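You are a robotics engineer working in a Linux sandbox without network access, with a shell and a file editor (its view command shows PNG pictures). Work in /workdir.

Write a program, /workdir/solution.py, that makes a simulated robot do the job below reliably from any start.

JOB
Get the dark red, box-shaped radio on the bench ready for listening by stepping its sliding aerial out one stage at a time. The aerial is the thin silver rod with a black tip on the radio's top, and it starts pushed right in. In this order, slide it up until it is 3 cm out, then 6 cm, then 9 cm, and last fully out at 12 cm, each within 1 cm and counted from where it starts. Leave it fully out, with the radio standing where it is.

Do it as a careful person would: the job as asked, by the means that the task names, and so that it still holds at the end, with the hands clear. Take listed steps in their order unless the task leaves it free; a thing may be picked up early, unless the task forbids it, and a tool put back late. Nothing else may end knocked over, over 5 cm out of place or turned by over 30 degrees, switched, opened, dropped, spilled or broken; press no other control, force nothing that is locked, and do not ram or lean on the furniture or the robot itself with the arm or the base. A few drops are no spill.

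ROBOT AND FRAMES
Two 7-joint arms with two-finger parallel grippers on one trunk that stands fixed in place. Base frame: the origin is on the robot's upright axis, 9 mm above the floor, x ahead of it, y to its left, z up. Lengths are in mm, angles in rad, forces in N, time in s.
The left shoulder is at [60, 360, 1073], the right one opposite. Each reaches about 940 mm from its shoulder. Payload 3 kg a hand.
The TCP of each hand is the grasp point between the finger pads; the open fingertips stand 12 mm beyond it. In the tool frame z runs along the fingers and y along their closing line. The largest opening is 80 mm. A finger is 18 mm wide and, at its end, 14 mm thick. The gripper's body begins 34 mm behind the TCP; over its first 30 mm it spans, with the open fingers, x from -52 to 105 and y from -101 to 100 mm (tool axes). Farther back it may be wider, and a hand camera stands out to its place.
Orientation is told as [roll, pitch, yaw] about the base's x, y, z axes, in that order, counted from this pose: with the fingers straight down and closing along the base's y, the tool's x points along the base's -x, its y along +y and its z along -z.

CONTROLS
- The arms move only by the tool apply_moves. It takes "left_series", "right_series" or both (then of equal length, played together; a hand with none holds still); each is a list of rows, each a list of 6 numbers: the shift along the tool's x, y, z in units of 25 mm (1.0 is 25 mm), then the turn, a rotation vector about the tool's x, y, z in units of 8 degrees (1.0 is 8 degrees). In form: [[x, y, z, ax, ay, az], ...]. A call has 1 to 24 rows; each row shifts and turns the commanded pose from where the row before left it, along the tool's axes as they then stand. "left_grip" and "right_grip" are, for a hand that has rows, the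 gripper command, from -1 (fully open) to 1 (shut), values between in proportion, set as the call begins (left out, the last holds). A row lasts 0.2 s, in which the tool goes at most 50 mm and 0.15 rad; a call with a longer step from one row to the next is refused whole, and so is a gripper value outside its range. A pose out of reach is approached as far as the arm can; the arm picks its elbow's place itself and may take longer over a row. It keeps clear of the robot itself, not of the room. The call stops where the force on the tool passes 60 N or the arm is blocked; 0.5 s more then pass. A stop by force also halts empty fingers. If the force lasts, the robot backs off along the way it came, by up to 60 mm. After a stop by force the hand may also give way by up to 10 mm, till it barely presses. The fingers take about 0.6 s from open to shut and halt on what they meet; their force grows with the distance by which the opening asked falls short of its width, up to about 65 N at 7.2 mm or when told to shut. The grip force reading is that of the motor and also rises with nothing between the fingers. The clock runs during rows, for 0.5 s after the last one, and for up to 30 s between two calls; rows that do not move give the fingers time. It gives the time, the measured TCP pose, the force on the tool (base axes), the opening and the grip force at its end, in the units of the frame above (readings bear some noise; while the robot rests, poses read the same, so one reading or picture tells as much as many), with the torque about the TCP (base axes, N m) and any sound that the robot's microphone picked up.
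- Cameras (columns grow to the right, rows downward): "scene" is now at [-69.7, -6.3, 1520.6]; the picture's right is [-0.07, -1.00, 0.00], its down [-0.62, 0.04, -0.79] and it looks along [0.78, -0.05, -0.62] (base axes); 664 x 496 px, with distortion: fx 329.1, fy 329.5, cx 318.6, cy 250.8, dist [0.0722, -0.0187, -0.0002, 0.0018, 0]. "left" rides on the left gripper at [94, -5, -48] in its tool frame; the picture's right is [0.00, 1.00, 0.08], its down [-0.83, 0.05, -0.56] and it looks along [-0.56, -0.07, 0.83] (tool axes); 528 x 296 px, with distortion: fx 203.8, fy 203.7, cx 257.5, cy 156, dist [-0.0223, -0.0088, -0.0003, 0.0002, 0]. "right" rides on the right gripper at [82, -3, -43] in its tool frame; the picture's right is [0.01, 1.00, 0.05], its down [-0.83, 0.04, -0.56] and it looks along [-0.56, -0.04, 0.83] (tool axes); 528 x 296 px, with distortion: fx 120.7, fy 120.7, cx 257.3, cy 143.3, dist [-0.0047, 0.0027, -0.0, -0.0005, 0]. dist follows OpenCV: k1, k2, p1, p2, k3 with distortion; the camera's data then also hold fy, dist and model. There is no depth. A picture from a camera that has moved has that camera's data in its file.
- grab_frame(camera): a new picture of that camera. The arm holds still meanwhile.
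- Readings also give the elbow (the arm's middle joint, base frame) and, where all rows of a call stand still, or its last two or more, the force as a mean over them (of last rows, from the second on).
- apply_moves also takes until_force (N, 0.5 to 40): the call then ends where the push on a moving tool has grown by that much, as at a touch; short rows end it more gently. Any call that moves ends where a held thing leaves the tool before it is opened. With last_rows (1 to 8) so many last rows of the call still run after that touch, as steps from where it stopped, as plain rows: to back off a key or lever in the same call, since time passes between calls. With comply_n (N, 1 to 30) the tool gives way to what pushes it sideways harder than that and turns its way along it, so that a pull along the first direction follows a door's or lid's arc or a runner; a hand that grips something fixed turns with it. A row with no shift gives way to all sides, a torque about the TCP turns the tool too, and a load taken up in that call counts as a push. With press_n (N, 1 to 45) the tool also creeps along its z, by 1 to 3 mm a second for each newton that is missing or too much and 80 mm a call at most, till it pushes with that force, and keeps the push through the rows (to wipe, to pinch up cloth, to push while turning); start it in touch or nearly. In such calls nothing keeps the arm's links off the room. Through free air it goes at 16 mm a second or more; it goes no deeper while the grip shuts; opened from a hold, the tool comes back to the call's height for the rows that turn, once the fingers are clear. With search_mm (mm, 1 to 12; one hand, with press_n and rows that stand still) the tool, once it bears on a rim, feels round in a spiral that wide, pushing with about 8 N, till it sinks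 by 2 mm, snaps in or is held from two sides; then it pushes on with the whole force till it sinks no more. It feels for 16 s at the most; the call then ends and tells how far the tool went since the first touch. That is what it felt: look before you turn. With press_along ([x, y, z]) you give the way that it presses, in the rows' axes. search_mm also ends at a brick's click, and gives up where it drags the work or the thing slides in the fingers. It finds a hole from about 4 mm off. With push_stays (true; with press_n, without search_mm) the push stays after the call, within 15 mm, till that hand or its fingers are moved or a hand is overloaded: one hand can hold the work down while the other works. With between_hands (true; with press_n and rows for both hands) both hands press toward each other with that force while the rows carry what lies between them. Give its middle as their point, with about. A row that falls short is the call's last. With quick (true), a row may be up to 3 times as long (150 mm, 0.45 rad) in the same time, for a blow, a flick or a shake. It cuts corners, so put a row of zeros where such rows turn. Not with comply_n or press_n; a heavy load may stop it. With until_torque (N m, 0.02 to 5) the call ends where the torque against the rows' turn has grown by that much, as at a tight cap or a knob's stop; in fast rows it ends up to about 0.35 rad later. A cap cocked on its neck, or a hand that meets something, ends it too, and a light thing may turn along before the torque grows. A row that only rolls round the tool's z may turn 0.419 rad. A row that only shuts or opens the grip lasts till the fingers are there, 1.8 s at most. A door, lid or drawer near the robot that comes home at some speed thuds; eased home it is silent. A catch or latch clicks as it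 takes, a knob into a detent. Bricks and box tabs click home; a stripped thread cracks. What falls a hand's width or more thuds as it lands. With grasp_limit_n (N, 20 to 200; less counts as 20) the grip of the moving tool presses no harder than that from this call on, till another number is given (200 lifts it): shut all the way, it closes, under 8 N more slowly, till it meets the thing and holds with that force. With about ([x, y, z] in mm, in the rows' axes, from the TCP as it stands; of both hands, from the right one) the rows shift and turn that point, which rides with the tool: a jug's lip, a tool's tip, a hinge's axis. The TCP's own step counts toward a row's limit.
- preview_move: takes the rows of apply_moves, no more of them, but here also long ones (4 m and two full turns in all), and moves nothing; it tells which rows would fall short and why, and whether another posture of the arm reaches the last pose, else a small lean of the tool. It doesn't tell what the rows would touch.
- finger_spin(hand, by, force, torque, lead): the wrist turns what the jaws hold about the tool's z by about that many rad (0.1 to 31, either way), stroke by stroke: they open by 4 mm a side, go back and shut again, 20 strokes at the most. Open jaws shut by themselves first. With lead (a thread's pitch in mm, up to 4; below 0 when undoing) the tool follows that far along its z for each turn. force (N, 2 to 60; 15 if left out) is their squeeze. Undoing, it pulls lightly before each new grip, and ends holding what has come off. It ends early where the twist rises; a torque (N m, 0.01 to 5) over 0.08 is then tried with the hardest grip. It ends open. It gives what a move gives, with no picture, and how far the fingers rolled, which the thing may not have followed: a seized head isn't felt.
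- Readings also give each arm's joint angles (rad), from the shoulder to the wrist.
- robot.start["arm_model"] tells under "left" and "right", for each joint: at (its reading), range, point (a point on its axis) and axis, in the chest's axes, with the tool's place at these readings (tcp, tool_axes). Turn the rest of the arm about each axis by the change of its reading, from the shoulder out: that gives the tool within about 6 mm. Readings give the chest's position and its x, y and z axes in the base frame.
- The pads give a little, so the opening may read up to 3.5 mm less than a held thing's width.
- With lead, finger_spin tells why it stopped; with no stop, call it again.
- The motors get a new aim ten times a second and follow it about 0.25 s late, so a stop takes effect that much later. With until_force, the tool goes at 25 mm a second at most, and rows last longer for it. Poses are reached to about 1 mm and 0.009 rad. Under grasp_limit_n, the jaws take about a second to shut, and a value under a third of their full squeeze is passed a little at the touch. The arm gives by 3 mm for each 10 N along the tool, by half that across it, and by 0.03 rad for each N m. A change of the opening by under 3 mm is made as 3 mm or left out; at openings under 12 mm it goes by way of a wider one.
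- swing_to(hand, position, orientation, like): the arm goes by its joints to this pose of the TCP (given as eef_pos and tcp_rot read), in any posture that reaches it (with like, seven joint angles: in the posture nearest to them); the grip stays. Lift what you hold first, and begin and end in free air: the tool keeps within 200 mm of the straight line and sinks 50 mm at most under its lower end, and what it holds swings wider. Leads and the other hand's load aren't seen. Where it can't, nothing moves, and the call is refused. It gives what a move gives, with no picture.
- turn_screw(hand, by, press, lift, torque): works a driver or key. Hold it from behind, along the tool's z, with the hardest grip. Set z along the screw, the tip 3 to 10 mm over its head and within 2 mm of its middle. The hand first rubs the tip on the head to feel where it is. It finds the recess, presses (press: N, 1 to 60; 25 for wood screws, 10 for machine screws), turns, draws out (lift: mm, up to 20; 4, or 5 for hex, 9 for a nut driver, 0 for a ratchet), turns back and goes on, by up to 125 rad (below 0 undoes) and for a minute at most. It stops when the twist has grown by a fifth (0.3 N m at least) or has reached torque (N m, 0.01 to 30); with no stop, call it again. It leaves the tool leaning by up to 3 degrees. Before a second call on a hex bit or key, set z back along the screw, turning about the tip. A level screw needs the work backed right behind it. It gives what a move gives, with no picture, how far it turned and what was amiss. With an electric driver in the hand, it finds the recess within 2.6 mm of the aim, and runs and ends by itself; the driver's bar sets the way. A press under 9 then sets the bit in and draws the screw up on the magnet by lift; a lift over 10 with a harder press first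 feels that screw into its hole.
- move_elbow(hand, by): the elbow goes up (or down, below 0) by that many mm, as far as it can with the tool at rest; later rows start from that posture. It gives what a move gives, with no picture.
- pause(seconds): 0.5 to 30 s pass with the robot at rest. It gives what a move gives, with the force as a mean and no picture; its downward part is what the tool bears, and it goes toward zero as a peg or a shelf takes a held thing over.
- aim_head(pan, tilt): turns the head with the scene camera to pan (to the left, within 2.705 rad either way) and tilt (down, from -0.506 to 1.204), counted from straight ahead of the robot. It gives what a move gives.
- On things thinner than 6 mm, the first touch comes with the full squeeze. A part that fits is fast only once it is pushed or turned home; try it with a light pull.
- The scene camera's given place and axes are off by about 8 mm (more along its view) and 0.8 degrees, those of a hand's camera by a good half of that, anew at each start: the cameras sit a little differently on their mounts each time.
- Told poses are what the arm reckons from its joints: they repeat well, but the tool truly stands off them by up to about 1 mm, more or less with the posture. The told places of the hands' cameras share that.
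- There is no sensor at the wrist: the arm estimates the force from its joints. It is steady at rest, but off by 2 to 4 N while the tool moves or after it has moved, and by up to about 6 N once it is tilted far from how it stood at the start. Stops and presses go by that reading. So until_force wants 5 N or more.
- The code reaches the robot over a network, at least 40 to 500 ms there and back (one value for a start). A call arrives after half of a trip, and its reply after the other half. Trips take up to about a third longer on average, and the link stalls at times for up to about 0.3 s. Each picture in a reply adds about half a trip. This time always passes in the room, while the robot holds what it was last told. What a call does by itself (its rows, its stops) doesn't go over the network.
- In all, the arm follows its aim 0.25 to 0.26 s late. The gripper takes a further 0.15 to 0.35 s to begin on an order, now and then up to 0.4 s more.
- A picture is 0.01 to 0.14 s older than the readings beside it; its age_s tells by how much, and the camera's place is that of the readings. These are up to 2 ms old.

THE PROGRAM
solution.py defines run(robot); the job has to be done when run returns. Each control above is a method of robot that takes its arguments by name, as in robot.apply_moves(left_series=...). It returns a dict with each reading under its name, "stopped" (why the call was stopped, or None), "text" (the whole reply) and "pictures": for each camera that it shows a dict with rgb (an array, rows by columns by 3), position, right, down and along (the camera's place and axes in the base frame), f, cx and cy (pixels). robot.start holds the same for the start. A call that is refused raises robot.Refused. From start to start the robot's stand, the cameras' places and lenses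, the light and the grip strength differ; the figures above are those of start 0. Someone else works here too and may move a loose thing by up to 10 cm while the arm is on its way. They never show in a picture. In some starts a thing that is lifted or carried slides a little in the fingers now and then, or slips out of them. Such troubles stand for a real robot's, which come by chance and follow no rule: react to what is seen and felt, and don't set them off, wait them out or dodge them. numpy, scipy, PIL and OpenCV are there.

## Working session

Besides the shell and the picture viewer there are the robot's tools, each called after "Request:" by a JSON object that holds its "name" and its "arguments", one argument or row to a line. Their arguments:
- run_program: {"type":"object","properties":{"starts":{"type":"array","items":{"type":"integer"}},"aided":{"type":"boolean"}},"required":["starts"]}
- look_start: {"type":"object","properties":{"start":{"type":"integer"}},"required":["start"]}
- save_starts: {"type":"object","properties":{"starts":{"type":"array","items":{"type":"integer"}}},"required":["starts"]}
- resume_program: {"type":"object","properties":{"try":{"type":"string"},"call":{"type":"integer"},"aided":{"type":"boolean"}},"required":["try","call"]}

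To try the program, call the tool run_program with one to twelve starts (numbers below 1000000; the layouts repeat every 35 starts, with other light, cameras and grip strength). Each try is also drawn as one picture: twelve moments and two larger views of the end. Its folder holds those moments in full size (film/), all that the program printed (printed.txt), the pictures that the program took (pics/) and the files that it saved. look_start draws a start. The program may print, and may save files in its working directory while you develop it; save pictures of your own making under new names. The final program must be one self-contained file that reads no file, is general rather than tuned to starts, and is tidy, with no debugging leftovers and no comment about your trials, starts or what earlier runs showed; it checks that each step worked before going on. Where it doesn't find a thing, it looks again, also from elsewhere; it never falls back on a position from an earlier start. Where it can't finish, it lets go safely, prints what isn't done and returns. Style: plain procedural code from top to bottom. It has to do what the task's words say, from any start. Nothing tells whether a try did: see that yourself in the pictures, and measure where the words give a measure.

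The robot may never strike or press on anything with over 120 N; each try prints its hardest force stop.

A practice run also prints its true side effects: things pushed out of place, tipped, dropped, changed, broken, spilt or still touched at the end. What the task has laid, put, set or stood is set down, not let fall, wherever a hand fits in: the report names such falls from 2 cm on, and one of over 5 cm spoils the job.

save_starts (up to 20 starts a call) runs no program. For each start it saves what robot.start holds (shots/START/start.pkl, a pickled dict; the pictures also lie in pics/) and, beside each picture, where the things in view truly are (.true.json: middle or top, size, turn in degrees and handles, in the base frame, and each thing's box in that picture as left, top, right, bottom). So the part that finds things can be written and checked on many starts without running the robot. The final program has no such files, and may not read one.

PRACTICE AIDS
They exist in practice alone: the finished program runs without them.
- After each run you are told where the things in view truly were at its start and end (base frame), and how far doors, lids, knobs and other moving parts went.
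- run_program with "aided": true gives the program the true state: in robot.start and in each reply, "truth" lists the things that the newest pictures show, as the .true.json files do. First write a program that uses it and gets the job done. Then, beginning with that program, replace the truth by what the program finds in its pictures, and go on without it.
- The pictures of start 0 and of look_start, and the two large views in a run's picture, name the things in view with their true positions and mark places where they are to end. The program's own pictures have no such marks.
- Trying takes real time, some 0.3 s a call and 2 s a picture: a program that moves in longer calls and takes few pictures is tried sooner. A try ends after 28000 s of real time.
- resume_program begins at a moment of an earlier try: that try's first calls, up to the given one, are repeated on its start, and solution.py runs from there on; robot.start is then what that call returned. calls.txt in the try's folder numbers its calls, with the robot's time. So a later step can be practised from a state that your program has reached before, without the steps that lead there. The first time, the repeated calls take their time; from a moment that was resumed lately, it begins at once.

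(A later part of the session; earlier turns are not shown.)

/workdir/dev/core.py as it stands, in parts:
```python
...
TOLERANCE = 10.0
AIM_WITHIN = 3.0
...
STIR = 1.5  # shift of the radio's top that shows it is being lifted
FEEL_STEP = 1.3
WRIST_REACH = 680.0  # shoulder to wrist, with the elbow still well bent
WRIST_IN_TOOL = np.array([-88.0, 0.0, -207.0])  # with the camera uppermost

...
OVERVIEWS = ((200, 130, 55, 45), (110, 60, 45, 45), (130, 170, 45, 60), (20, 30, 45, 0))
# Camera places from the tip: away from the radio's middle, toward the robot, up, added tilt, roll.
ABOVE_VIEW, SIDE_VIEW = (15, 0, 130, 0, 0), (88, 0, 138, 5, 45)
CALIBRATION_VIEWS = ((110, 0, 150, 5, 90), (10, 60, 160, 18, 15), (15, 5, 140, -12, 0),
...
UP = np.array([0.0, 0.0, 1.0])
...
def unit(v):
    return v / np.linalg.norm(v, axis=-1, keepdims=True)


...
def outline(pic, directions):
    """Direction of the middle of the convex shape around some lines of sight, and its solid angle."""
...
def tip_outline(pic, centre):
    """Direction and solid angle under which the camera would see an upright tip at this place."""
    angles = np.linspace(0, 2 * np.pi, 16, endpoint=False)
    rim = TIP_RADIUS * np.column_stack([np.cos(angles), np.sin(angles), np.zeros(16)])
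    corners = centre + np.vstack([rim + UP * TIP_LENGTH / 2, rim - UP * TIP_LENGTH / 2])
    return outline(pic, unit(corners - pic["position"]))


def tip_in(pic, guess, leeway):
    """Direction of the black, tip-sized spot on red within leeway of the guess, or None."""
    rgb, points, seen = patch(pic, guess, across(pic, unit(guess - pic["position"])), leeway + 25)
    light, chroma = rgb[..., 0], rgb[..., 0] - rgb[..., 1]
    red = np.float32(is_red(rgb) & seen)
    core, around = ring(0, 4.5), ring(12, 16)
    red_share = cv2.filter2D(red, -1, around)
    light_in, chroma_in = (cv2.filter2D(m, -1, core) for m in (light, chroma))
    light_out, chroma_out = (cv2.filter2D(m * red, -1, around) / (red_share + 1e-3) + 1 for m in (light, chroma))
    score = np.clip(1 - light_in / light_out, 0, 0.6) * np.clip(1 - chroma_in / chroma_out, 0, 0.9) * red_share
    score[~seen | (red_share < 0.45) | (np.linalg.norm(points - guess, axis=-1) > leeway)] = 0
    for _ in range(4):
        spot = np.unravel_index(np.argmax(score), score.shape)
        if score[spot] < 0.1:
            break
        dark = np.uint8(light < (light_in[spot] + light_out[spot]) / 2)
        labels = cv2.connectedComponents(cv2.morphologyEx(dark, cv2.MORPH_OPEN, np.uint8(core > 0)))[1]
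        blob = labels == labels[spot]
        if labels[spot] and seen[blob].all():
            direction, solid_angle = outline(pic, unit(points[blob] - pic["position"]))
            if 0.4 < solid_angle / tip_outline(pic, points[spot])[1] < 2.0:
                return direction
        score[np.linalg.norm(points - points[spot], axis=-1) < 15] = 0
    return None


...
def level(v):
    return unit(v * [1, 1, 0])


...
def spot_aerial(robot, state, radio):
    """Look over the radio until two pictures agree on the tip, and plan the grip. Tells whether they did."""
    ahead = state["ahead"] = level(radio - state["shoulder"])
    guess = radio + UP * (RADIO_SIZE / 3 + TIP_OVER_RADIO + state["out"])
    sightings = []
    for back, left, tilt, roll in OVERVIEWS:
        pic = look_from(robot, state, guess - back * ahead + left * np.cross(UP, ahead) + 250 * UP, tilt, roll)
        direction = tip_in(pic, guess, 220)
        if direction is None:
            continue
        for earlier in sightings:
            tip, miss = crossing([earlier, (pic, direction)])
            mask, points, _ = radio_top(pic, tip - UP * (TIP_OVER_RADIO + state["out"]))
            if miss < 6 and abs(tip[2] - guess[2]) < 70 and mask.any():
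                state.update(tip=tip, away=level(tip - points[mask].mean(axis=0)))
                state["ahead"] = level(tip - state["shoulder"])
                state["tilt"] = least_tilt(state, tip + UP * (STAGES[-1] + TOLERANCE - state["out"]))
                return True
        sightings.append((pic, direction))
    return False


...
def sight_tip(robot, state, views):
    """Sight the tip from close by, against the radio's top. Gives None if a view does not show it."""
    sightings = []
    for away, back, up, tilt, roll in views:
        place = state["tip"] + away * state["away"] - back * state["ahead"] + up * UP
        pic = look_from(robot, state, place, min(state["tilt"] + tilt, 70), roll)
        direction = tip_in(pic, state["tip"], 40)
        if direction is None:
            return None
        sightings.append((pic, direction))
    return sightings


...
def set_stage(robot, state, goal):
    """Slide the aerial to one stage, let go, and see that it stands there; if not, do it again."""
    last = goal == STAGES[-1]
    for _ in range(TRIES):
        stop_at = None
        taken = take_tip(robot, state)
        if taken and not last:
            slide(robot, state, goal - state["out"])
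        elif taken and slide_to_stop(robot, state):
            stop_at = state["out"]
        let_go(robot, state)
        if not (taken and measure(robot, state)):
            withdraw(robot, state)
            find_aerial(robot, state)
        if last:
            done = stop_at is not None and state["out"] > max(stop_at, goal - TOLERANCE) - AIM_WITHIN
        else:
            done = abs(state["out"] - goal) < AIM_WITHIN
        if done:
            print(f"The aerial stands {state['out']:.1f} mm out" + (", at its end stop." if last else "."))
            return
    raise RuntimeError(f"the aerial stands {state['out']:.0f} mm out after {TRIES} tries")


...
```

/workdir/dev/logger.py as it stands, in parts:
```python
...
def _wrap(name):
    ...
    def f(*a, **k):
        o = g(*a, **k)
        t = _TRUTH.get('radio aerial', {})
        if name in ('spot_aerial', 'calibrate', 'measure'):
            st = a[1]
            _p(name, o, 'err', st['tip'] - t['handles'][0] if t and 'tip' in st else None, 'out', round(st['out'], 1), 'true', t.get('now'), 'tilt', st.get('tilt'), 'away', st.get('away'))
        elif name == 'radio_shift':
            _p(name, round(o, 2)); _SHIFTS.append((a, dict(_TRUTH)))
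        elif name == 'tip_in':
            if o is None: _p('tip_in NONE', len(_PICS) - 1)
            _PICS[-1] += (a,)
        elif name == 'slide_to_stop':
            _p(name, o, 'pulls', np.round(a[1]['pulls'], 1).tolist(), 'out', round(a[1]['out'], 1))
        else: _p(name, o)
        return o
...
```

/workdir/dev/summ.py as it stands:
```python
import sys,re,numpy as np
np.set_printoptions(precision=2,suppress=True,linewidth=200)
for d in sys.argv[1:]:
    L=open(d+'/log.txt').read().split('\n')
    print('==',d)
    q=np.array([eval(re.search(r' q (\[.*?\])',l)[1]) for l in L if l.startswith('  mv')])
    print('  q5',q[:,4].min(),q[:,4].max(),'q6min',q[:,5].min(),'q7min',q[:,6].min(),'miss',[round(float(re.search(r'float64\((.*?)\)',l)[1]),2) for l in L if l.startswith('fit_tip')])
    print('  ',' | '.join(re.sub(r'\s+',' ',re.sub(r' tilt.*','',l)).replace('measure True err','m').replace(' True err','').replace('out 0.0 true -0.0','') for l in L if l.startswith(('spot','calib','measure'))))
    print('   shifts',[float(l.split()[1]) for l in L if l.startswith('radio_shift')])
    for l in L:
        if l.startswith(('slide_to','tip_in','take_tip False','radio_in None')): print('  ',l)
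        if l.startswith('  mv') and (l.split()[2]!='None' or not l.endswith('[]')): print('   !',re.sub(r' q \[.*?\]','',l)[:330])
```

View /workdir/dev/a.png

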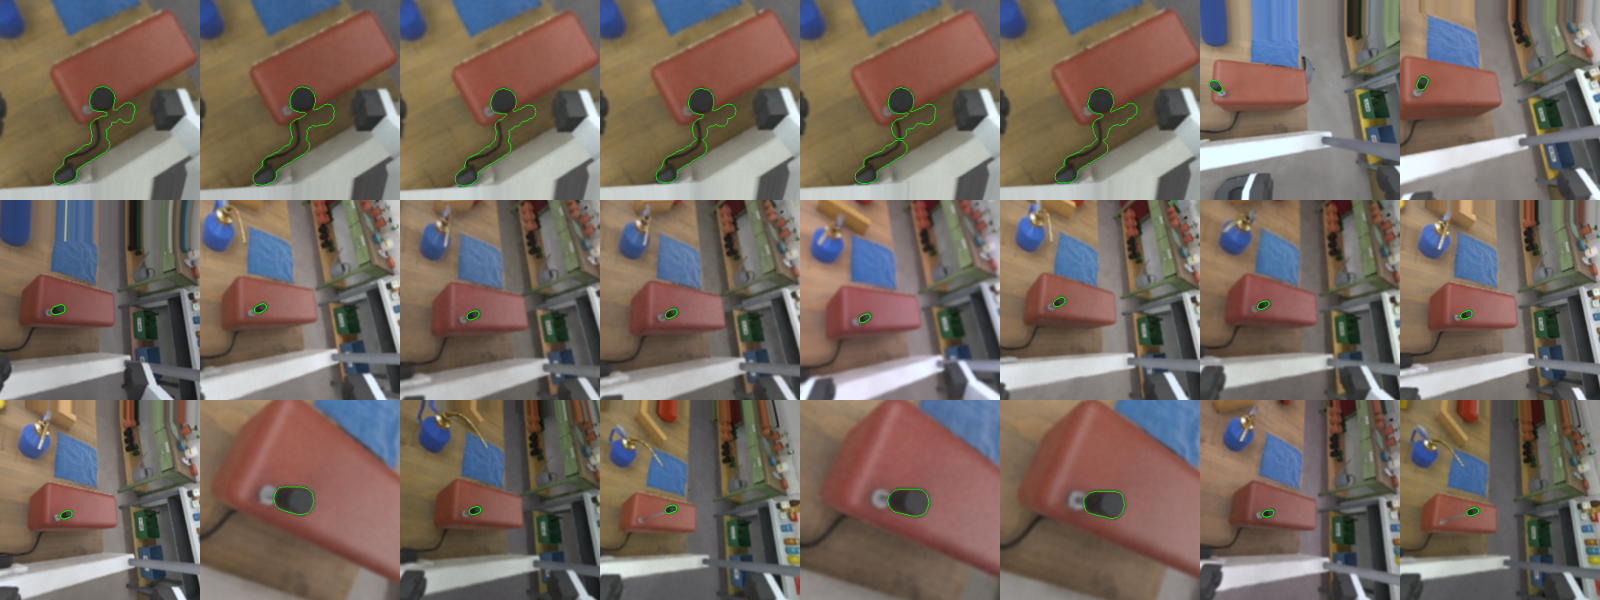

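```bash
cd /workdir/dev; cp core.py core_v1.py; python - <<'EOF'
s=open('core.py').read()
old=s[s.index("        if score[spot] < 0.1:"):s.index("        score[np.linalg.norm(points - points[spot], axis=-1) < 15] = 0")]
new='''        if score[spot] < 0.15:
            break
        for share in (0.5, 0.35, 0.2):
            dark = np.uint8(light < light_in[spot] + share * (light_out[spot] - light_in[spot]))
            labels = cv2.connectedComponents(cv2.morphologyEx(dark, cv2.MORPH_OPEN, np.uint8(core > 0)))[1]
            blob = labels == labels[spot]
            if labels[spot] and seen[blob].all():
                direction, solid_angle = outline(pic, unit(points[blob] - pic["position"]))
                if 0.4 < solid_angle / tip_outline(pic, points[spot])[1] < 2.0:
                    return direction
'''
s=s.replace(old,new)
s=s.replace('''# Camera places from the tip: away from the radio's middle, toward the robot, up, added tilt, roll.
ABOVE_VIEW, SIDE_VIEW = (15, 0, 130, 0, 0), (88, 0, 138, 5, 45)''','''# Camera places from the tip: away from the radio's middle, out over its corner, up, added tilt, roll.
ABOVE_VIEW, SIDE_VIEW = (5, 20, 130, 0, 0), (88, 0, 138, 5, 45)''')
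s=s.replace('''            if miss < 6 and abs(tip[2] - guess[2]) < 70 and mask.any():
                state.update(tip=tip, away=level(tip - points[mask].mean(axis=0)))
                state["ahead"] = level(tip - state["shoulder"])
''','''            corner = mask & (np.linalg.norm((points - tip)[..., :2], axis=-1) < 70)
            if miss < 6 and abs(tip[2] - guess[2]) < 70 and corner.any():
                state.update(tip=tip, ahead=level(tip - state["shoulder"]))
                state["away"], state["outward"] = (level(tip - points[m].mean(axis=0)) for m in (mask, corner))
''')
s=s.replace('''    for away, back, up, tilt, roll in views:
        place = state["tip"] + away * state["away"] - back * state["ahead"] + up * UP''','''    for away, outward, up, tilt, roll in views:
        place = state["tip"] + away * state["away"] + outward * state["outward"] + up * UP''')
open('core.py','w').write(s)
EOF
sed -i "s/^src=src.replace(\"        if labels\[spot\] and seen\[blob\].all():\",\"        DBG/src=src.replace(\"            if labels[spot] and seen[blob].all():\",\"            DBG/; s/blob\])\\\\n        if labels/blob])\\\\n            if labels/" t2.py
sed -i "s/'away', st.get('away'))/'away', st.get('away'), st.get('outward'))/" logger.py
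python t2.py ../runs/009* ../runs/010*; grep -h slide_to_stop ../runs/009*/log.txt ../runs/010*/log.txt
```

```text
../runs/010_start1 3 220 False [array([ 0.33,  0.67,  0.55,  0.99, 55.28,  2.26]), array([ 0.33,  0.67,  0.55,  0.99, 55.28,  2.03])]
../runs/010_start5 51 40 False [array([ 0.46,  0.87,  0.6 ,  0.98, 55.68,  6.67]), array([ 0.46,  0.87,  0.6 ,  0.98, 55.68,  0.88])]
../runs/010_start5 57 40 False [array([ 0.49,  0.91,  0.6 ,  0.99, 53.34,  6.9 ]), array([ 0.49,  0.91,  0.6 ,  0.99, 53.34,  0.92])]
../runs/010_start5 63 40 False [array([ 0.47,  0.87,  0.6 ,  0.98, 52.67,  6.78]), array([ 0.47,  0.87,  0.6 ,  0.98, 52.67,  0.89])]
../runs/010_start5 69 40 False [array([ 0.47,  0.88,  0.59,  0.97, 50.88,  6.74]), array([ 0.47,  0.88,  0.59,  0.97, 50.88,  0.87])]
../runs/010_start5 75 40 False [array([ 0.47,  0.88,  0.6 ,  0.99, 54.37,  6.66]), array([ 0.47,  0.88,  0.6 ,  0.99, 54.37,  0.96])]
../runs/010_start5 81 40 False [array([ 0.48,  0.9 ,  0.59,  0.99, 54.32,  6.88]), array([ 0.48,  0.9 ,  0.59,  0.99, 54.32,  0.92])]
303 score share dlight dchroma chroma ratio miss
[[ 0.28  0.53  0.49  0.84 34.33  0.69  0.15]
 [ 0.36  0.67  0.51  0.89 38.11  0.84  0.16]
 [ 0.4   0.77  0.53  0.93 40.65  0.87  0.29]
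 [ 0.49  0.96  0.59  1.   51.91  1.09  1.03]
 [ 0.54  1.    0.62  1.05 62.58  1.42  5.6 ]
 [ 0.54  1.    0.64  1.06 66.43  1.72  7.32]
 [ 0.54  1.    0.69  1.08 72.04  1.94  7.89]]
slide_to_stop True pulls [5.2, 4.9, 5.3, 5.0, 5.8, 5.7, 5.2, 5.0, 6.2, 7.8, 11.4] out 114.5
slide_to_stop True pulls [3.8, 3.4, 3.2, 3.6, 2.0, 2.6, 2.4, 4.1, 8.6] out 112.5
slide_to_stop True pulls [2.1, 2.9, 3.8, 3.8, 4.7, 2.4, 3.2, 1.6, 2.2, 0.4, 1.4, 1.4, 2.3, 2.8, 1.7, 2.3, 2.4, 3.6, 8.6] out 127.1
slide_to_stop True pulls [3.6, 2.4, 2.8, 2.6, 3.1, 3.3, 3.3, 3.7, 3.8, 4.2, 4.2, 4.1, 3.4, 3.3, 4.1, 4.4, 3.6, 3.7, 3.7, 4.8, 9.9] out 127.5
slide_to_stop True pulls [3.0, 2.8, 3.0, 2.9, 3.7, 3.3, 3.9, 2.9, 3.8, 6.2, 9.1, 10.9, 10.4] out 117.0
slide_to_stop True pulls [1.4, 1.7, 1.7, 1.8, 2.2, 1.5, 2.0, 1.0, 2.3, 1.8, 2.6, 2.2, 2.4, 2.5, 2.6, 3.2, 2.5, 3.4, 3.5, 5.3, 9.2] out 134.4
slide_to_stop True pulls [1.4, 1.7, 1.7, 1.8, 2.2, 1.5, 2.0, 1.0, 2.3, 1.8, 2.6, 2.2, 2.4, 2.5, 2.6, 3.2, 2.5, 3.4, 3.5, 5.3, 9.2, 4.4, 7.3, 9.1] out 127.6
slide_to_stop True pulls [0.3, 0.6, 0.7, 1.3, 1.4, 1.4, 0.8, 1.1, 0.4, 1.2, 1.7, 1.7, 1.6, 1.3, 0.5, 1.1, 1.4, 1.7, 1.9, 2.5, 3.9, 8.5, 11.9, 11.8, 11.9] out 131.0
slide_to_stop True pulls [0.3, 0.6, 0.7, 1.3, 1.4, 1.4, 0.8, 1.1, 0.4, 1.2, 1.7, 1.7, 1.6, 1.3, 0.5, 1.1, 1.4, 1.7, 1.9, 2.5, 3.9, 8.5, 11.9, 11.8, 11.9, -0.3, 3.5, 6.2, 8.5, 9.7, 11.6, 11.6] out 130.3
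slide_to_stop True pulls [0.3, 0.6, 0.7, 1.3, 1.4, 1.4, 0.8, 1.1, 0.4, 1.2, 1.7, 1.7, 1.6, 1.3, 0.5, 1.1, 1.4, 1.7, 1.9, 2.5, 3.9, 8.5, 11.9, 11.8, 11.9, -0.3, 3.5, 6.2, 8.5, 9.7, 11.6, 11.6, -0.3, 3.2, 6.6, 10.0, 9.9] out 127.8
slide_to_stop True pulls [4.6, 4.9, 4.5, 5.0, 4.7, 4.4, 4.0, 4.5, 5.4, 8.0, 10.6] out 115.5
slide_to_stop False pulls [2.1, 2.8, 1.6] out 136.6
slide_to_stop True pulls [2.1, 2.8, 1.6, 0.2, 1.0, 0.6, 1.7, 1.0, 1.9, 1.5, 2.2, 1.2, 2.4, 1.8, 2.3, 2.4, 2.4, 2.0, 3.9, 6.8, 9.9] out 127.1
slide_to_stop True pulls [5.3, 4.5, 4.6, 5.1, 4.1, 4.3, 5.0, 3.6, 4.4, 4.3, 5.1, 7.1, 8.8, 10.8] out 117.6
slide_to_stop True pulls [2.3, 1.6, 2.0, 1.5, 2.2, 2.1, 2.8, 3.6, 2.7, 3.3, 2.3, 3.0, 1.9, 2.0, 1.3, 2.0, 1.2, 2.0, 5.4, 7.9] out 126.8
```

```bash
cd /workdir/dev; python - <<'EOF'
s=open('core.py').read()
s=s.replace('''            done = stop_at is not None and state["out"] > max(stop_at, goal - TOLERANCE) - AIM_WITHIN
''','''            done = stop_at is not None and state["out"] > max(stop_at - SAG, goal - TOLERANCE - FEEL_STEP)
''')
s=s.replace('''FEEL_STEP = 1.3
''','''FEEL_STEP = 1.3
SAG = 7.0  # how much lower than in the hand the tip may stand once it is let go at the stop
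''')
open('core.py','w').write(s)
EOF
cd ..; python dev/summ.py runs/009* | grep shifts; cat dev/core.py dev/logger.py > solution.py
```

```text
   shifts [4.96, 4.69, 4.54, 4.52, 0.35, 0.31, 0.54, 0.15, 0.11, 0.33, 0.08, 0.23, 0.34, 0.4]
   shifts [4.02, 3.47, 3.35, 3.51, 0.29, 0.14, 0.11, 0.16, 0.3, 0.44, 0.27, 0.25]
   shifts [1.71, 2.12, 2.14, 2.22, 0.04, 0.11, 0.48, 0.11, 0.13, 0.43, 0.21, 0.5, 0.33, 0.36, 0.64, 0.52, 0.47, 0.58, 0.55, 0.54, 0.7, 0.89]
   shifts [2.11, 2.75, 2.71, 3.11, 0.3, 0.19, 0.26, 0.24, 0.04, 0.03, 0.38, 0.19, 0.42, 0.39, 0.74, 0.7, 0.46, 0.54, 0.78, 0.89, 0.49, 0.85, 0.9, 0.81]
```

Request:
{"name": "run_program", "arguments": {
  "starts": [5,7,9,10,11,12,13,14,16,17,18,19],
  "aided": true
}}

```text
start 5: the program ran to its end; ended at 130 s after 99 calls; force stops 0; side effects: none; picture: runs/011_start5/film.png
truly, at the start (base frame, mm): radio aerial middle [723.0, -103.0, 1021.0], slid to -0.0 (shut 0.0, open 117.0)
truly, at the end (base frame, mm): radio aerial middle [722.0, -102.0, 1138.0], slid to 117.1 (shut 0.0, open 117.0); radio plug middle [641.0, -11.0, 948.0], turned 84.0 degrees; arbor press lever middle [938.0, 190.0, 1232.0], turned to -0.0 degrees (shut 0.0, open 100.0); radio middle [746.0, -198.0, 944.0], turned 84.0 degrees; arbor press ram middle [964.0, 131.0, 1091.0], slid to 0.0 (shut 0.0, open 59.0); radio cord middle [664.0, -64.0, 879.0]
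truly, parts that move: radio aerial slides from 0 (shut) to 117 (open) mm: -0 at the start, -0 to 117.1 on the way, 117.1 at the end; arbor press lever turns from 0 (shut) to 100 (open) degrees: -0 at the start, -0 to -0 on the way, -0 at the end; arbor press ram slides from 0 (shut) to 59 (open) mm: 0 at the start, 0 to 0 on the way, 0 at the end; radio tuning knob turns from 0 (shut) to 270 (open) degrees: 0 at the start, 0 to 0 on the way, 0 at the end; radio volume knob turns from 0 (shut) to 180 (open) degrees: 0 at the start, 0 to 0 on the way, 0 at the end
The aerial stands 29.8 mm out.
The aerial stands 61.5 mm out.
The aerial stands 87.5 mm out.
The aerial stands 116.8 mm out, at its end stop.

start 7: the program ran to its end; ended at 180 s after 109 calls; force stops 0; side effects: none; picture: runs/011_start7/film.png
truly, at the start (base frame, mm): radio aerial middle [734.0, -61.0, 1082.0], slid to -0.0 (shut 0.0, open 124.0)
truly, at the end (base frame, mm): radio aerial middle [732.0, -61.0, 1206.0], slid to 124.0 (shut 0.0, open 124.0); radio plug middle [638.0, 27.0, 1005.0], turned 90.0 degrees; arbor press lever middle [928.0, 272.0, 1305.0], turned to -0.0 degrees (shut 0.0, open 100.0); radio middle [769.0, -159.0, 1001.0], turned 90.0 degrees; arbor press ram middle [962.0, 212.0, 1156.0], slid to 0.0 (shut 0.0, open 62.0); radio cord middle [667.0, -27.0, 931.0]
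truly, parts that move: radio aerial slides from 0 (shut) to 124 (open) mm: -0 at the start, -0 to 124 on the way, 124 at the end; arbor press lever turns from 0 (shut) to 100 (open) degrees: -0 at the start, -0 to -0 on the way, -0 at the end; arbor press ram slides from 0 (shut) to 62 (open) mm: 0 at the start, 0 to 0 on the way, 0 at the end
The aerial stands 30.5 mm out.
The aerial stands 59.6 mm out.
The aerial stands 89.6 mm out.
The aerial stands 124.6 mm out, at its end stop.

start 9: the program ran to its end; ended at 143 s after 117 calls; force stops 0; side effects: none; picture: runs/011_start9/film.png
truly, at the start (base frame, mm): radio aerial middle [717.0, 40.0, 1110.0], slid to -0.0 (shut 0.0, open 128.0)
truly, at the end (base frame, mm): radio aerial middle [714.0, 40.0, 1238.0], slid to 127.9 (shut 0.0, open 128.0); radio plug middle [615.0, 128.0, 1030.0], turned 92.0 degrees; arbor press lever middle [906.0, 389.0, 1340.0], turned to -0.0 degrees (shut 0.0, open 100.0)
truly, parts that move: radio aerial slides from 0 (shut) to 128 (open) mm: -0 at the start, -0 to 127.9 on the way, 127.9 at the end; arbor press lever turns from 0 (shut) to 100 (open) degrees: -0 at the start, -0 to -0 on the way, -0 at the end; arbor press ram slides from 0 (shut) to 64 (open) mm: 0 at the start, 0 to 0 on the way, 0 at the end; radio tuning knob turns from 0 (shut) to 270 (open) degrees: 0 at the start, 0 to 0 on the way, 0 at the end; radio volume knob turns from 0 (shut) to 180 (open) degrees: 0 at the start, 0 to 0 on the way, 0 at the end
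The aerial stands 30.5 mm out.
The aerial stands 59.7 mm out.
The aerial stands 89.7 mm out.
The aerial stands 128.9 mm out, at its end stop.

start 10: the program ran to its end; ended at 155 s after 99 calls; force stops 0; side effects: none; picture: runs/011_start10/film.png
truly, at the start (base frame, mm): radio aerial middle [737.0, -16.0, 992.0], slid to -0.0 (shut 0.0, open 115.0); arbor press lever middle [892.0, 307.0, 1199.0], turned to -0.0 degrees (shut 0.0, open 100.0)
truly, at the end (base frame, mm): radio aerial middle [734.0, -16.0, 1107.0], slid to 115.2 (shut 0.0, open 115.0); radio plug middle [642.0, 59.0, 920.0], turned 94.0 degrees; arbor press lever middle [892.0, 307.0, 1199.0], turned to -0.0 degrees (shut 0.0, open 100.0); arbor press ram middle [928.0, 254.0, 1060.0], slid to 0.0 (shut 0.0, open 58.0); radio middle [775.0, -104.0, 916.0], turned 95.0 degrees; radio cord middle [672.0, 11.0, 852.0]
truly, parts that move: radio aerial slides from 0 (shut) to 115 (open) mm: -0 at the start, -0 to 115.2 on the way, 115.2 at the end; arbor press lever turns from 0 (shut) to 100 (open) degrees: -0 at the start, -0 to -0 on the way, -0 at the end; arbor press ram slides from 0 (shut) to 58 (open) mm: 0 at the start, 0 to 0 on the way, 0 at the end; radio tuning knob turns from 0 (shut) to 270 (open) degrees: 0 at the start, 0 to 0 on the way, 0 at the end; radio volume knob turns from 0 (shut) to 180 (open) degrees: 0 at the start, 0 to 0 on the way, 0 at the end
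The aerial stands 30.4 mm out.
The aerial stands 60.2 mm out.
The aerial stands 89.2 mm out.
The aerial stands 116.4 mm out, at its end stop.

start 11: the program ran to its end; ended at 159 s after 93 calls; force stops 0; side effects: none; picture: runs/011_start11/film.png
truly, at the start (base frame, mm): radio aerial middle [777.0, -70.0, 987.0], slid to -0.0 (shut 0.0, open 113.0); radio plug middle [692.0, 12.0, 916.0], turned 88.0 degrees; arbor press lever middle [963.0, 228.0, 1190.0], turned to -0.0 degrees (shut 0.0, open 100.0)
truly, at the end (base frame, mm): radio aerial middle [776.0, -70.0, 1100.0], slid to 113.0 (shut 0.0, open 113.0); radio plug middle [692.0, 12.0, 916.0], turned 88.0 degrees; arbor press lever middle [963.0, 228.0, 1190.0], turned to -0.0 degrees (shut 0.0, open 100.0); radio middle [806.0, -160.0, 913.0], turned 88.0 degrees; radio cord middle [717.0, -37.0, 849.0]; arbor press ram middle [992.0, 173.0, 1054.0], slid to 0.0 (shut 0.0, open 57.0)
truly, parts that move: radio aerial slides from 0 (shut) to 113 (open) mm: -0 at the start, -0 to 113 on the way, 113 at the end; arbor press lever turns from 0 (shut) to 100 (open) degrees: -0 at the start, -0 to -0 on the way, -0 at the end; arbor press ram slides from 0 (shut) to 57 (open) mm: 0 at the start, 0 to 0 on the way, 0 at the end; radio tuning knob turns from 0 (shut) to 270 (open) degrees: 0 at the start, 0 to 0 on the way, 0 at the end; radio volume knob turns from 0 (shut) to 180 (open) degrees: 0 at the start, 0 to 0 on the way, 0 at the end
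The aerial stands 28.3 mm out.
The aerial stands 58.8 mm out.
The aerial stands 90.9 mm out.
The aerial stands 112.9 mm out, at its end stop.

start 12: the program ran to its end; ended at 149 s after 108 calls; force stops 0; side effects: none; picture: runs/011_start12/film.png
truly, at the start (base frame, mm): radio aerial middle [743.0, 39.0, 1012.0], slid to -0.0 (shut 0.0, open 117.0)
truly, at the end (base frame, mm): radio aerial middle [742.0, 40.0, 1129.0], slid to 117.2 (shut 0.0, open 117.0); radio plug middle [649.0, 119.0, 939.0], turned 92.0 degrees; arbor press lever middle [913.0, 361.0, 1223.0], turned to -0.0 degrees (shut 0.0, open 100.0); radio middle [780.0, -52.0, 935.0], turned 92.0 degrees; arbor press ram middle [948.0, 306.0, 1082.0], slid to 0.0 (shut 0.0, open 59.0); radio cord middle [679.0, 69.0, 869.0]
truly, parts that move: radio aerial slides from 0 (shut) to 117 (open) mm: -0 at the start, -0 to 117.2 on the way, 117.2 at the end; arbor press lever turns from 0 (shut) to 100 (open) degrees: -0 at the start, -0 to -0 on the way, -0 at the end; arbor press ram slides from 0 (shut) to 59 (open) mm: 0 at the start, 0 to 0 on the way, 0 at the end; radio tuning knob turns from 0 (shut) to 270 (open) degrees: 0 at the start, 0 to 0 on the way, 0 at the end; radio volume knob turns from 0 (shut) to 180 (open) degrees: 0 at the start, 0 to 0 on the way, 0 at the end
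The aerial stands 29.4 mm out.
The aerial stands 58.2 mm out.
The aerial stands 90.3 mm out.
The aerial stands 114.3 mm out, at its end stop.

start 13: the program ran to its end; ended at 136 s after 101 calls; force stops 0; side effects: none; picture: runs/011_start13/film.png
truly, at the start (base frame, mm): radio aerial middle [709.0, -61.0, 1001.0], slid to -0.0 (shut 0.0, open 116.0)
truly, at the end (base frame, mm): radio aerial middle [708.0, -61.0, 1117.0], slid to 116.3 (shut 0.0, open 116.0); radio plug middle [629.0, 31.0, 928.0], turned 83.0 degrees; arbor press lever middle [925.0, 229.0, 1210.0], turned to -0.0 degrees (shut 0.0, open 100.0); radio middle [731.0, -156.0, 924.0], turned 83.0 degrees; arbor press ram middle [951.0, 169.0, 1070.0], slid to 0.0 (shut 0.0, open 58.0); radio cord middle [650.0, -22.0, 859.0]
truly, parts that move: radio aerial slides from 0 (shut) to 116 (open) mm: -0 at the start, -0 to 116.3 on the way, 116.3 at the end; arbor press lever turns from 0 (shut) to 100 (open) degrees: -0 at the start, -0 to -0 on the way, -0 at the end; arbor press ram slides from 0 (shut) to 58 (open) mm: 0 at the start, 0 to 0 on the way, 0 at the end; skate wheel bearing slides from 0 (shut) to 7 (open) mm: 0 at the start, 0 to 0 on the way, 0 at the end; radio tuning knob turns from 0 (shut) to 270 (open) degrees: 0 at the start, 0 to 0 on the way, 0 at the end; radio volume knob turns from 0 (shut) to 180 (open) degrees: 0 at the start, 0 to 0 on the way, 0 at the end
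The aerial stands 31.3 mm out.
The aerial stands 59.4 mm out.
The aerial stands 90.3 mm out.
The aerial stands 117.1 mm out, at its end stop.

start 14: the program ran to its end; ended at 138 s after 113 calls; force stops 0; side effects: none; picture: runs/011_start14/film.png
truly, at the start (base frame, mm): radio aerial middle [715.0, -49.0, 1099.0], slid to -0.0 (shut 0.0, open 126.0)
truly, at the end (base frame, mm): radio aerial middle [715.0, -48.0, 1225.0], slid to 126.1 (shut 0.0, open 126.0); radio plug middle [615.0, 37.0, 1020.0], turned 92.0 degrees; arbor press lever middle [901.0, 296.0, 1326.0], turned to -0.0 degrees (shut 0.0, open 100.0); radio middle [754.0, -147.0, 1016.0], turned 91.0 degrees; arbor press ram middle [938.0, 236.0, 1174.0], slid to 0.0 (shut 0.0, open 63.0)
truly, parts that move: radio aerial slides from 0 (shut) to 126 (open) mm: -0 at the start, -0 to 126.1 on the way, 126.1 at the end; arbor press lever turns from 0 (shut) to 100 (open) degrees: -0 at the start, -0 to -0 on the way, -0 at the end; arbor press ram slides from 0 (shut) to 63 (open) mm: 0 at the start, 0 to 0 on the way, 0 at the end
The aerial stands 29.7 mm out.
The aerial stands 61.8 mm out.
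The aerial stands 87.5 mm out.
The aerial stands 125.3 mm out, at its end stop.

start 16: the program ran to its end; ended at 127 s after 97 calls; force stops 0; side effects: none; picture: runs/011_start16/film.png
truly, at the start (base frame, mm): radio aerial middle [792.0, -64.0, 995.0], slid to -0.0 (shut 0.0, open 115.0)
truly, at the end (base frame, mm): radio aerial middle [789.0, -64.0, 1110.0], slid to 114.9 (shut 0.0, open 115.0); radio plug middle [703.0, 18.0, 924.0], turned 89.0 degrees; arbor press lever middle [974.0, 243.0, 1202.0], turned to -0.0 degrees (shut 0.0, open 100.0); radio middle [822.0, -155.0, 920.0], turned 90.0 degrees; radio cord middle [729.0, -32.0, 856.0]; arbor press ram middle [1005.0, 187.0, 1064.0], slid to 0.0 (shut 0.0, open 57.0)
truly, parts that move: radio aerial slides from 0 (shut) to 115 (open) mm: -0 at the start, -0 to 114.9 on the way, 114.9 at the end; arbor press lever turns from 0 (shut) to 100 (open) degrees: -0 at the start, -0 to -0 on the way, -0 at the end; arbor press ram slides from 0 (shut) to 57 (open) mm: 0 at the start, 0 to 0 on the way, 0 at the end; skate wheel bearing slides from 0 (shut) to 7 (open) mm: 0 at the start, 0 to 0 on the way, 0 at the end
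The aerial stands 31.1 mm out.
The aerial stands 60.5 mm out.
The aerial stands 89.4 mm out.
The aerial stands 116.1 mm out, at its end stop.

start 17: the program ran to its end; ended at 148 s after 111 calls; force stops 0; side effects: none; picture: runs/011_start17/film.png
truly, at the start (base frame, mm): radio aerial middle [708.0, -107.0, 1081.0], slid to -0.0 (shut 0.0, open 125.0)
truly, at the end (base frame, mm): radio aerial middle [707.0, -106.0, 1206.0], slid to 124.5 (shut 0.0, open 125.0); radio plug middle [618.0, -12.0, 1004.0], turned 86.0 degrees; arbor press lever middle [925.0, 214.0, 1305.0], turned to -0.0 degrees (shut 0.0, open 100.0); radio middle [736.0, -207.0, 1000.0], turned 86.0 degrees; radio cord middle [643.0, -67.0, 930.0]; arbor press ram middle [955.0, 152.0, 1155.0], slid to 0.0 (shut 0.0, open 62.0)
truly, parts that move: radio aerial slides from 0 (shut) to 125 (open) mm: -0 at the start, -0 to 124.5 on the way, 124.5 at the end; arbor press lever turns from 0 (shut) to 100 (open) degrees: -0 at the start, -0 to -0 on the way, -0 at the end; arbor press ram slides from 0 (shut) to 62 (open) mm: 0 at the start, 0 to 0 on the way, 0 at the end
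The aerial stands 30.0 mm out.
The aerial stands 60.2 mm out.
The aerial stands 90.1 mm out.
The aerial stands 124.7 mm out, at its end stop.

start 18: the program ran to its end; ended at 182 s after 109 calls; force stops 0; side effects: none; picture: runs/011_start18/film.png
truly, at the start (base frame, mm): radio aerial middle [718.0, -26.0, 1058.0], slid to -0.0 (shut 0.0, open 123.0)
truly, at the end (base frame, mm): radio aerial middle [717.0, -25.0, 1180.0], slid to 122.9 (shut 0.0, open 123.0); radio plug middle [626.0, 66.0, 981.0], turned 87.0 degrees; arbor press lever middle [924.0, 295.0, 1279.0], turned to -0.0 degrees (shut 0.0, open 100.0); radio middle [747.0, -124.0, 977.0], turned 87.0 degrees; radio cord middle [653.0, 12.0, 908.0]
truly, parts that move: radio aerial slides from 0 (shut) to 123 (open) mm: -0 at the start, -0 to 122.9 on the way, 122.9 at the end; arbor press lever turns from 0 (shut) to 100 (open) degrees: -0 at the start, -0 to -0 on the way, -0 at the end; arbor press ram slides from 0 (shut) to 61 (open) mm: 0 at the start, 0 to 0 on the way, 0 at the end; radio tuning knob turns from 0 (shut) to 270 (open) degrees: 0 at the start, 0 to 0 on the way, 0 at the end; radio volume knob turns from 0 (shut) to 180 (open) degrees: 0 at the start, 0 to 0 on the way, 0 at the end
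The aerial stands 29.2 mm out.
The aerial stands 59.9 mm out.
The aerial stands 89.4 mm out.
The aerial stands 122.5 mm out, at its end stop.

start 19: the program ran to its end; ended at 146 s after 97 calls; force stops 0; side effects: none; picture: runs/011_start19/film.png
truly, at the start (base frame, mm): radio aerial middle [754.0, -91.0, 996.0], slid to -0.0 (shut 0.0, open 116.0)
truly, at the end (base frame, mm): radio aerial middle [753.0, -91.0, 1112.0], slid to 115.6 (shut 0.0, open 116.0); radio plug middle [667.0, -7.0, 925.0], turned 88.0 degrees; arbor press lever middle [943.0, 215.0, 1204.0], turned to -0.0 degrees (shut 0.0, open 100.0); radio middle [785.0, -183.0, 921.0], turned 88.0 degrees; radio cord middle [693.0, -58.0, 856.0]; arbor press ram middle [973.0, 158.0, 1065.0], slid to 0.0 (shut 0.0, open 58.0)
truly, parts that move: radio aerial slides from 0 (shut) to 116 (open) mm: -0 at the start, -0 to 115.6 on the way, 115.6 at the end; arbor press lever turns from 0 (shut) to 100 (open) degrees: -0 at the start, -0 to -0 on the way, -0 at the end; arbor press ram slides from 0 (shut) to 58 (open) mm: 0 at the start, 0 to 0 on the way, 0 at the end; skate wheel bearing slides from 0 (shut) to 7 (open) mm: 0 at the start, 0 to 0 on the way, 0 at the end; radio tuning knob turns from 0 (shut) to 270 (open) degrees: 0 at the start, 0 to 0 on the way, 0 at the end; radio volume knob turns from 0 (shut) to 180 (open) degrees: 0 at the start, 0 to 0 on the way, 0 at the end
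The aerial stands 29.8 mm out.
The aerial stands 60.1 mm out.
The aerial stands 90.2 mm out.
The aerial stands 114.9 mm out, at its end stop.
```

```bash
cd /workdir; python dev/summ.py runs/011*; cd dev; python t2.py ../runs/011*
```

```text
== runs/011_start10
  q5 -0.145 0.55 q6min -0.012 q7min -3.156 miss [0.22, 0.12, 0.31, 0.09, 0.19, 0.18]
   spot_aerial [ 3.37 -1.52 -5.43]  | calibrate [ 0.56 -0.48 -2.28]  | m [ 0.25 -0.1 -0.9 ]  | m [ 0.19 0.25 -0.53] out 30.4 true 29.5 | m [-0.01 0.32 0.31] out 60.2 true 59.3 | m [ 0.17 -0.28 -0.71] out 89.2 true 88.9 | m [ 0.33 -0.21 0.52] out 116.4 true 115.2
   shifts [4.25, 4.49, 3.91, 3.14, 0.07, 0.07, 0.07, 0.02, 0.11, 0.12, 0.2, 0.28, 0.1, 0.09, 0.2, 0.63]
   slide_to_stop True pulls [3.0, 3.0, 2.7, 2.5, 2.3, 2.2, 1.6, 2.1, 1.8, 2.1, 3.9, 6.6, 10.4] out 116.6
== runs/011_start11
  q5 -0.269 0.33 q6min -0.017 q7min -3.093 miss [0.35, 0.47, 0.6, 0.41, 0.24, 0.28]
   spot_aerial [-1.6 4.89 -5.57]  | calibrate [ 1.45 -0.6 -3.05]  | m [ 0.9 0.06 -0.82]  | m [ 0.85 -0.03 -1.5 ] out 28.3 true 28.6 | m [ 1.26 0.07 -1.99] out 58.8 true 59.2 | m [ 1.1 0.15 -0.87] out 90.9 true 90.3 | m [ 0.95 0.05 -1.94] out 112.9 true 113.0
   shifts [2.65, 2.98, 2.95, 2.66, 0.13, 0.34, 0.09, 0.35, 0.38, 0.31, 0.29, 0.2, 0.02]
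   slide_to_stop True pulls [1.2, -0.0, 0.7, -0.2, 0.5, 0.2, 1.0, 1.4, 4.5, 8.9] out 114.0
== runs/011_start12
  q5 -0.016 0.182 q6min 0.021 q7min -3.231 miss [0.46, 0.35, 0.26, 0.38, 0.1, 0.18, 0.06]
   spot_aerial [ 4.43 2.04 -7.67]  | calibrate [ 0.09 0.12 -2.98]  | m [-0.72 1.57 0.95]  | m [-0.27 -0.02 -1.31] out 26.7 true 28.4 | m [-0.54 0.47 -0.63] out 29.4 true 30.7 | m [-0.04 0.12 -0.9 ] out 58.2 true 60.2 | m [-0.14 0.17 -0.77] out 90.3 true 91.6 | m [ 1. -0.36 -1.78] out 114.3 true 117.2
   shifts [5.0, 5.3, 4.55, 4.45, 4.54, 0.24, 0.33, 0.2, 0.21, 0.27, 0.21, 0.06, 0.26, 0.22, 0.19, 0.31]
   slide_to_stop True pulls [3.2, 3.2, 3.6, 3.7, 4.0, 2.8, 2.9, 3.4, 3.9, 5.3, 6.8, 10.3] out 116.1
== runs/011_start13
  q5 0.009 0.436 q6min 0.023 q7min -3.218 miss [0.21, 0.34, 0.08, 0.31, 0.31, 0.22]
   spot_aerial [-2.7 -8.02 0.98]  | calibrate [-0.44 -0.37 -2.43]  | m [-0.61 -0.45 -2.38]  | m [-0.63 -0.08 -1.07] out 31.3 true 30.6 | m [-0.46 -0.31 -1.95] out 59.4 true 59.1 | m [-0.55 -0.11 -1.03] out 90.3 true 89.9 | m [-0.74 0. -1.3 ] out 117.1 true 116.3
   shifts [4.81, 4.37, 4.22, 3.72, 0.12, 0.27, 0.26, 0.37, 0.35, 0.61, 0.28, 0.28, 0.47, 0.16, 0.41, 0.33, 0.29]
   slide_to_stop True pulls [2.9, 2.7, 2.8, 2.5, 2.7, 2.4, 2.6, 2.1, 2.2, 2.5, 1.8, 2.8, 5.6, 10.4] out 117.8
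== runs/011_start14
  q5 0.007 0.328 q6min 0.223 q7min -3.295 miss [0.43, 0.19, 0.12, 0.25, 0.57, 0.73]
   spot_aerial [ 4.87 1.89 -5.38]  | calibrate [ 0.66 -1.13 -2.98]  | m [ 0.69 -0.76 -2.21]  | m [ 0.99 -0.52 -2.47] out 29.7 true 29.7 | m [ 0.4 0.08 -0.36] out 61.8 true 59.8 | m [ 0.53 -0.4 -3.7 ] out 87.5 true 88.3 | m [ 0.64 -1.11 -2.87] out 125.3 true 126.1
   shifts [7.78, 5.48, 5.44, 5.56, 0.17, 0.24, 0.11, 0.26, 0.13, 0.21, 0.24, 0.3, 0.21, 0.59, 0.3, 0.35, 0.21, 0.46, 0.14, 0.4, 0.31, 0.5, 0.6]
   slide_to_stop True pulls [2.3, 2.2, 2.0, 1.4, 1.8, 3.0, 2.7, 3.6, 2.2, 1.9, 3.7, 2.9, 2.6, 2.7, 1.9, 2.2, 4.2, 4.0, 7.0, 11.2] out 126.1
== runs/011_start16
  q5 -0.377 0.367 q6min -0.161 q7min -3.087 miss [0.15, 0.35, 0.41, 0.25, 0.09, 0.12]
   spot_aerial [ 3.52 -5.98 -9.49]  | calibrate [-0.63 0.04 -1.75]  | m [-0.2 -0.19 -2.76]  | m [-0.37 0.07 -1.7 ] out 31.1 true 29.9 | m [ 0.28 0.18 -1.29] out 60.5 true 58.7 | m [ 0.34 0.3 -1.36] out 89.4 true 88.1 | m [ 0.32 -0.16 -1.67] out 116.1 true 114.9
   shifts [2.54, 2.62, 2.67, 3.38, 0.14, 0.14, 0.05, 0.16, 0.02, 0.31, 0.01, 0.24, 0.24, 0.32, 0.12]
   slide_to_stop True pulls [1.7, 2.0, 1.9, 1.8, 1.4, 1.9, 2.3, 1.4, 1.3, 2.3, 3.0, 7.4] out 116.5
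== runs/011_start17
  q5 -0.087 0.291 q6min 0.079 q7min -3.156 miss [0.14, 0.15, 0.23, 0.05, 0.11, 0.23]
   spot_aerial [ 2.76 1.13 -8.04]  | calibrate [-0.42 0.16 -3.04]  | m [-0.49 0.97 -1.25]  | m [-0.58 1. -1.3 ] out 30.0 true 29.8 | m [-0.62 -0.07 -1.08] out 60.2 true 60.0 | m [-0.57 0.69 -0.12] out 90.1 true 89.2 | m [-0.41 0.28 -1.54] out 124.7 true 124.5
   shifts [5.15, 4.86, 4.75, 4.4, 0.05, 0.31, 0.29, 0.13, 0.31, 0.3, 0.44, 0.49, 0.23, 0.3, 0.32, 0.55, 0.05, 0.02, 0.42, 0.15, 0.66, 0.11]
   slide_to_stop True pulls [2.5, 1.7, 3.3, 3.6, 2.2, 3.4, 3.8, 3.0, 1.4, 1.9, 2.3, 2.9, 1.6, 2.0, 2.2, 3.3, 3.8, 5.8, 7.8] out 126.0
== runs/011_start18
  q5 -0.003 0.169 q6min 0.133 q7min -3.234 miss [0.29, 0.04, 0.22, 0.08, 0.23, 0.14]
   spot_aerial [ 1.98 -0.7 -0.19]  | calibrate [-0.36 -0.57 -2. ]  | m [-0.33 -0.32 -1.09]  | m [ 0.45 -0.24 -1.85] out 29.2 true 29.7 | m [ 0.01 -0.02 -1.21] out 59.9 true 59.6 | m [ 0.24 -0.65 -1.71] out 89.4 true 90.1 | m [ 0.3 -0.45 -1.61] out 122.5 true 122.9
   shifts [7.5, 6.57, 6.56, 6.3, 0.22, 0.59, 0.24, 0.11, 0.06, 0.1, 0.58, 0.18, 0.32, 0.25, 0.29, 0.05, 0.15, 0.05, 0.13, 0.08, 0.34]
   slide_to_stop True pulls [1.3, 1.6, 0.9, 1.0, 0.7, 0.2, 0.8, 0.9, 0.8, 1.5, 1.0, 1.0, 0.2, -0.1, 0.2, 1.7, 4.7, 9.3] out 122.7
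== runs/011_start19
  q5 -0.239 0.307 q6min -0.009 q7min -3.114 miss [0.25, 0.29, 0.45, 0.26, 0.36, 0.23]
   spot_aerial [ 2.19 -1.56 -4.6 ]  | calibrate [ 0.75 -0.34 -1.58]  | m [ 0.62 -0.2 -1.38]  | m [ 0.6 0.11 -0.59] out 29.8 true 29.2 | m [ 0.41 -0.06 -1.33] out 60.1 true 60.0 | m [ 0.32 0.13 -1.14] out 90.2 true 89.3 | m [ 1.06 -0.06 -2.53] out 114.9 true 115.6
   shifts [5.95, 5.28, 5.25, 5.3, 0.01, 0.29, 0.47, 0.3, 0.4, 0.13, 0.27, 0.39, 0.81, 0.38, 0.66]
   slide_to_stop True pulls [1.3, 2.8, 3.5, 4.2, 4.8, 4.2, 4.3, 3.9, 4.4, 3.7, 6.1, 9.4] out 116.6
== runs/011_start5
  q5 -0.112 0.435 q6min 0.037 q7min -3.168 miss [0.2, 0.18, 0.28, 0.23, 0.16, 0.15]
   spot_aerial [ 3.12 -5.3 -1.11]  | calibrate [-0.03 -0.38 -1.63]  | m [-0.15 -0.17 -1.53]  | m [ 0.01 -0.07 -1.71] out 29.8 true 29.8 | m [-0.21 0.5 -1.07] out 61.5 true 60.3 | m [ 0.29 0.24 -2.01] out 87.5 true 87.5 | m [ 0.45 -0.76 -1.71] out 116.8 true 117.1
   shifts [5.39, 4.83, 3.85, 4.37, 0.13, 0.39, 0.48, 0.55, 0.46, 0.15, 0.43, 0.25, 0.41, 0.64, 0.1, 0.23]
   slide_to_stop True pulls [2.6, 3.6, 2.6, 3.9, 4.4, 4.3, 3.4, 3.8, 3.8, 4.5, 6.1, 8.6, 11.0] out 117.4
== runs/011_start7
  q5 -0.005 0.265 q6min 0.082 q7min -3.182 miss [0.19, 0.34, 0.32, 0.49, 0.28, 0.2]
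   spot_aerial [ 5.31 0.74 -4.06]  | calibrate [ 0.38 -0.59 -3.81]  | m [ 0.45 -0.9 -3.87]  | m [ 0.64 -0.64 -2.4 ] out 30.5 true 29.7 | m [ 0.38 -0.57 -3.28] out 59.6 true 58.9 | m [ 0.51 -1.03 -3.23] out 89.6 true 89.4 | m [ 0.78 -1.22 -3.26] out 124.6 true 124.0
   shifts [3.69, 3.42, 2.88, 3.35, 0.53, 0.66, 0.42, 0.5, 0.43, 0.31, 0.22, 0.17, 0.11, 0.17, 0.42, 0.21, 0.51, 0.33, 0.07, 0.2, 0.3]
   slide_to_stop True pulls [3.5, 3.5, 4.9, 4.1, 3.9, 4.5, 3.1, 3.8, 4.4, 4.6, 4.9, 3.0, 4.0, 4.5, 4.5, 5.3, 8.3, 10.1] out 124.9
== runs/011_start9
  q5 -0.117 0.255 q6min 0.227 q7min -3.292 miss [0.17, 0.19, 0.22, 0.3, 0.33, 0.29]
   spot_aerial [ -6.21 -3.21 -13.43]  | calibrate [ 0.44 -0.54 -3.51]  | m [ 0.25 -0.36 -3.25]  | m [ 0.85 -0.28 -2.73] out 30.5 true 29.8 | m [ 0.84 -0.98 -2.51] out 59.7 true 59.2 | m [ 0.71 0.04 -2.55] out 89.7 true 88.4 | m [ 0.95 -0.25 -2.33] out 128.9 true 127.9
   shifts [5.76, 5.67, 5.83, 5.48, 0.26, 0.45, 0.5, 0.37, 0.35, 0.23, 0.2, 0.22, 0.2, 0.31, 0.12, 0.16, 0.43, 0.35, 0.14, 0.05, 0.58, 0.35, 0.24, 0.06, 0.22]
   slide_to_stop True pulls [5.2, 5.2, 4.7, 4.7, 4.4, 4.6, 4.8, 5.3, 5.4, 4.7, 5.2, 5.4, 5.6, 6.1, 5.5, 5.0, 5.1, 4.8, 4.5, 5.2, 7.3, 10.4] out 129.5
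267 score share dlight dchroma chroma ratio miss
[[ 0.35  0.65  0.5   0.84 34.73  0.81  0.03]
 [ 0.37  0.7   0.52  0.89 36.71  0.87  0.11]
 [ 0.43  0.86  0.53  0.94 44.64  0.9   0.22]
 [ 0.5   0.97  0.58  0.99 56.5   1.    0.91]
 [ 0.54  1.    0.61  1.03 71.41  1.3   7.23]
 [ 0.54  1.    0.63  1.05 78.01  1.6   9.53]
 [ 0.54  1.    0.65  1.05 81.22  1.79 10.11]]
```

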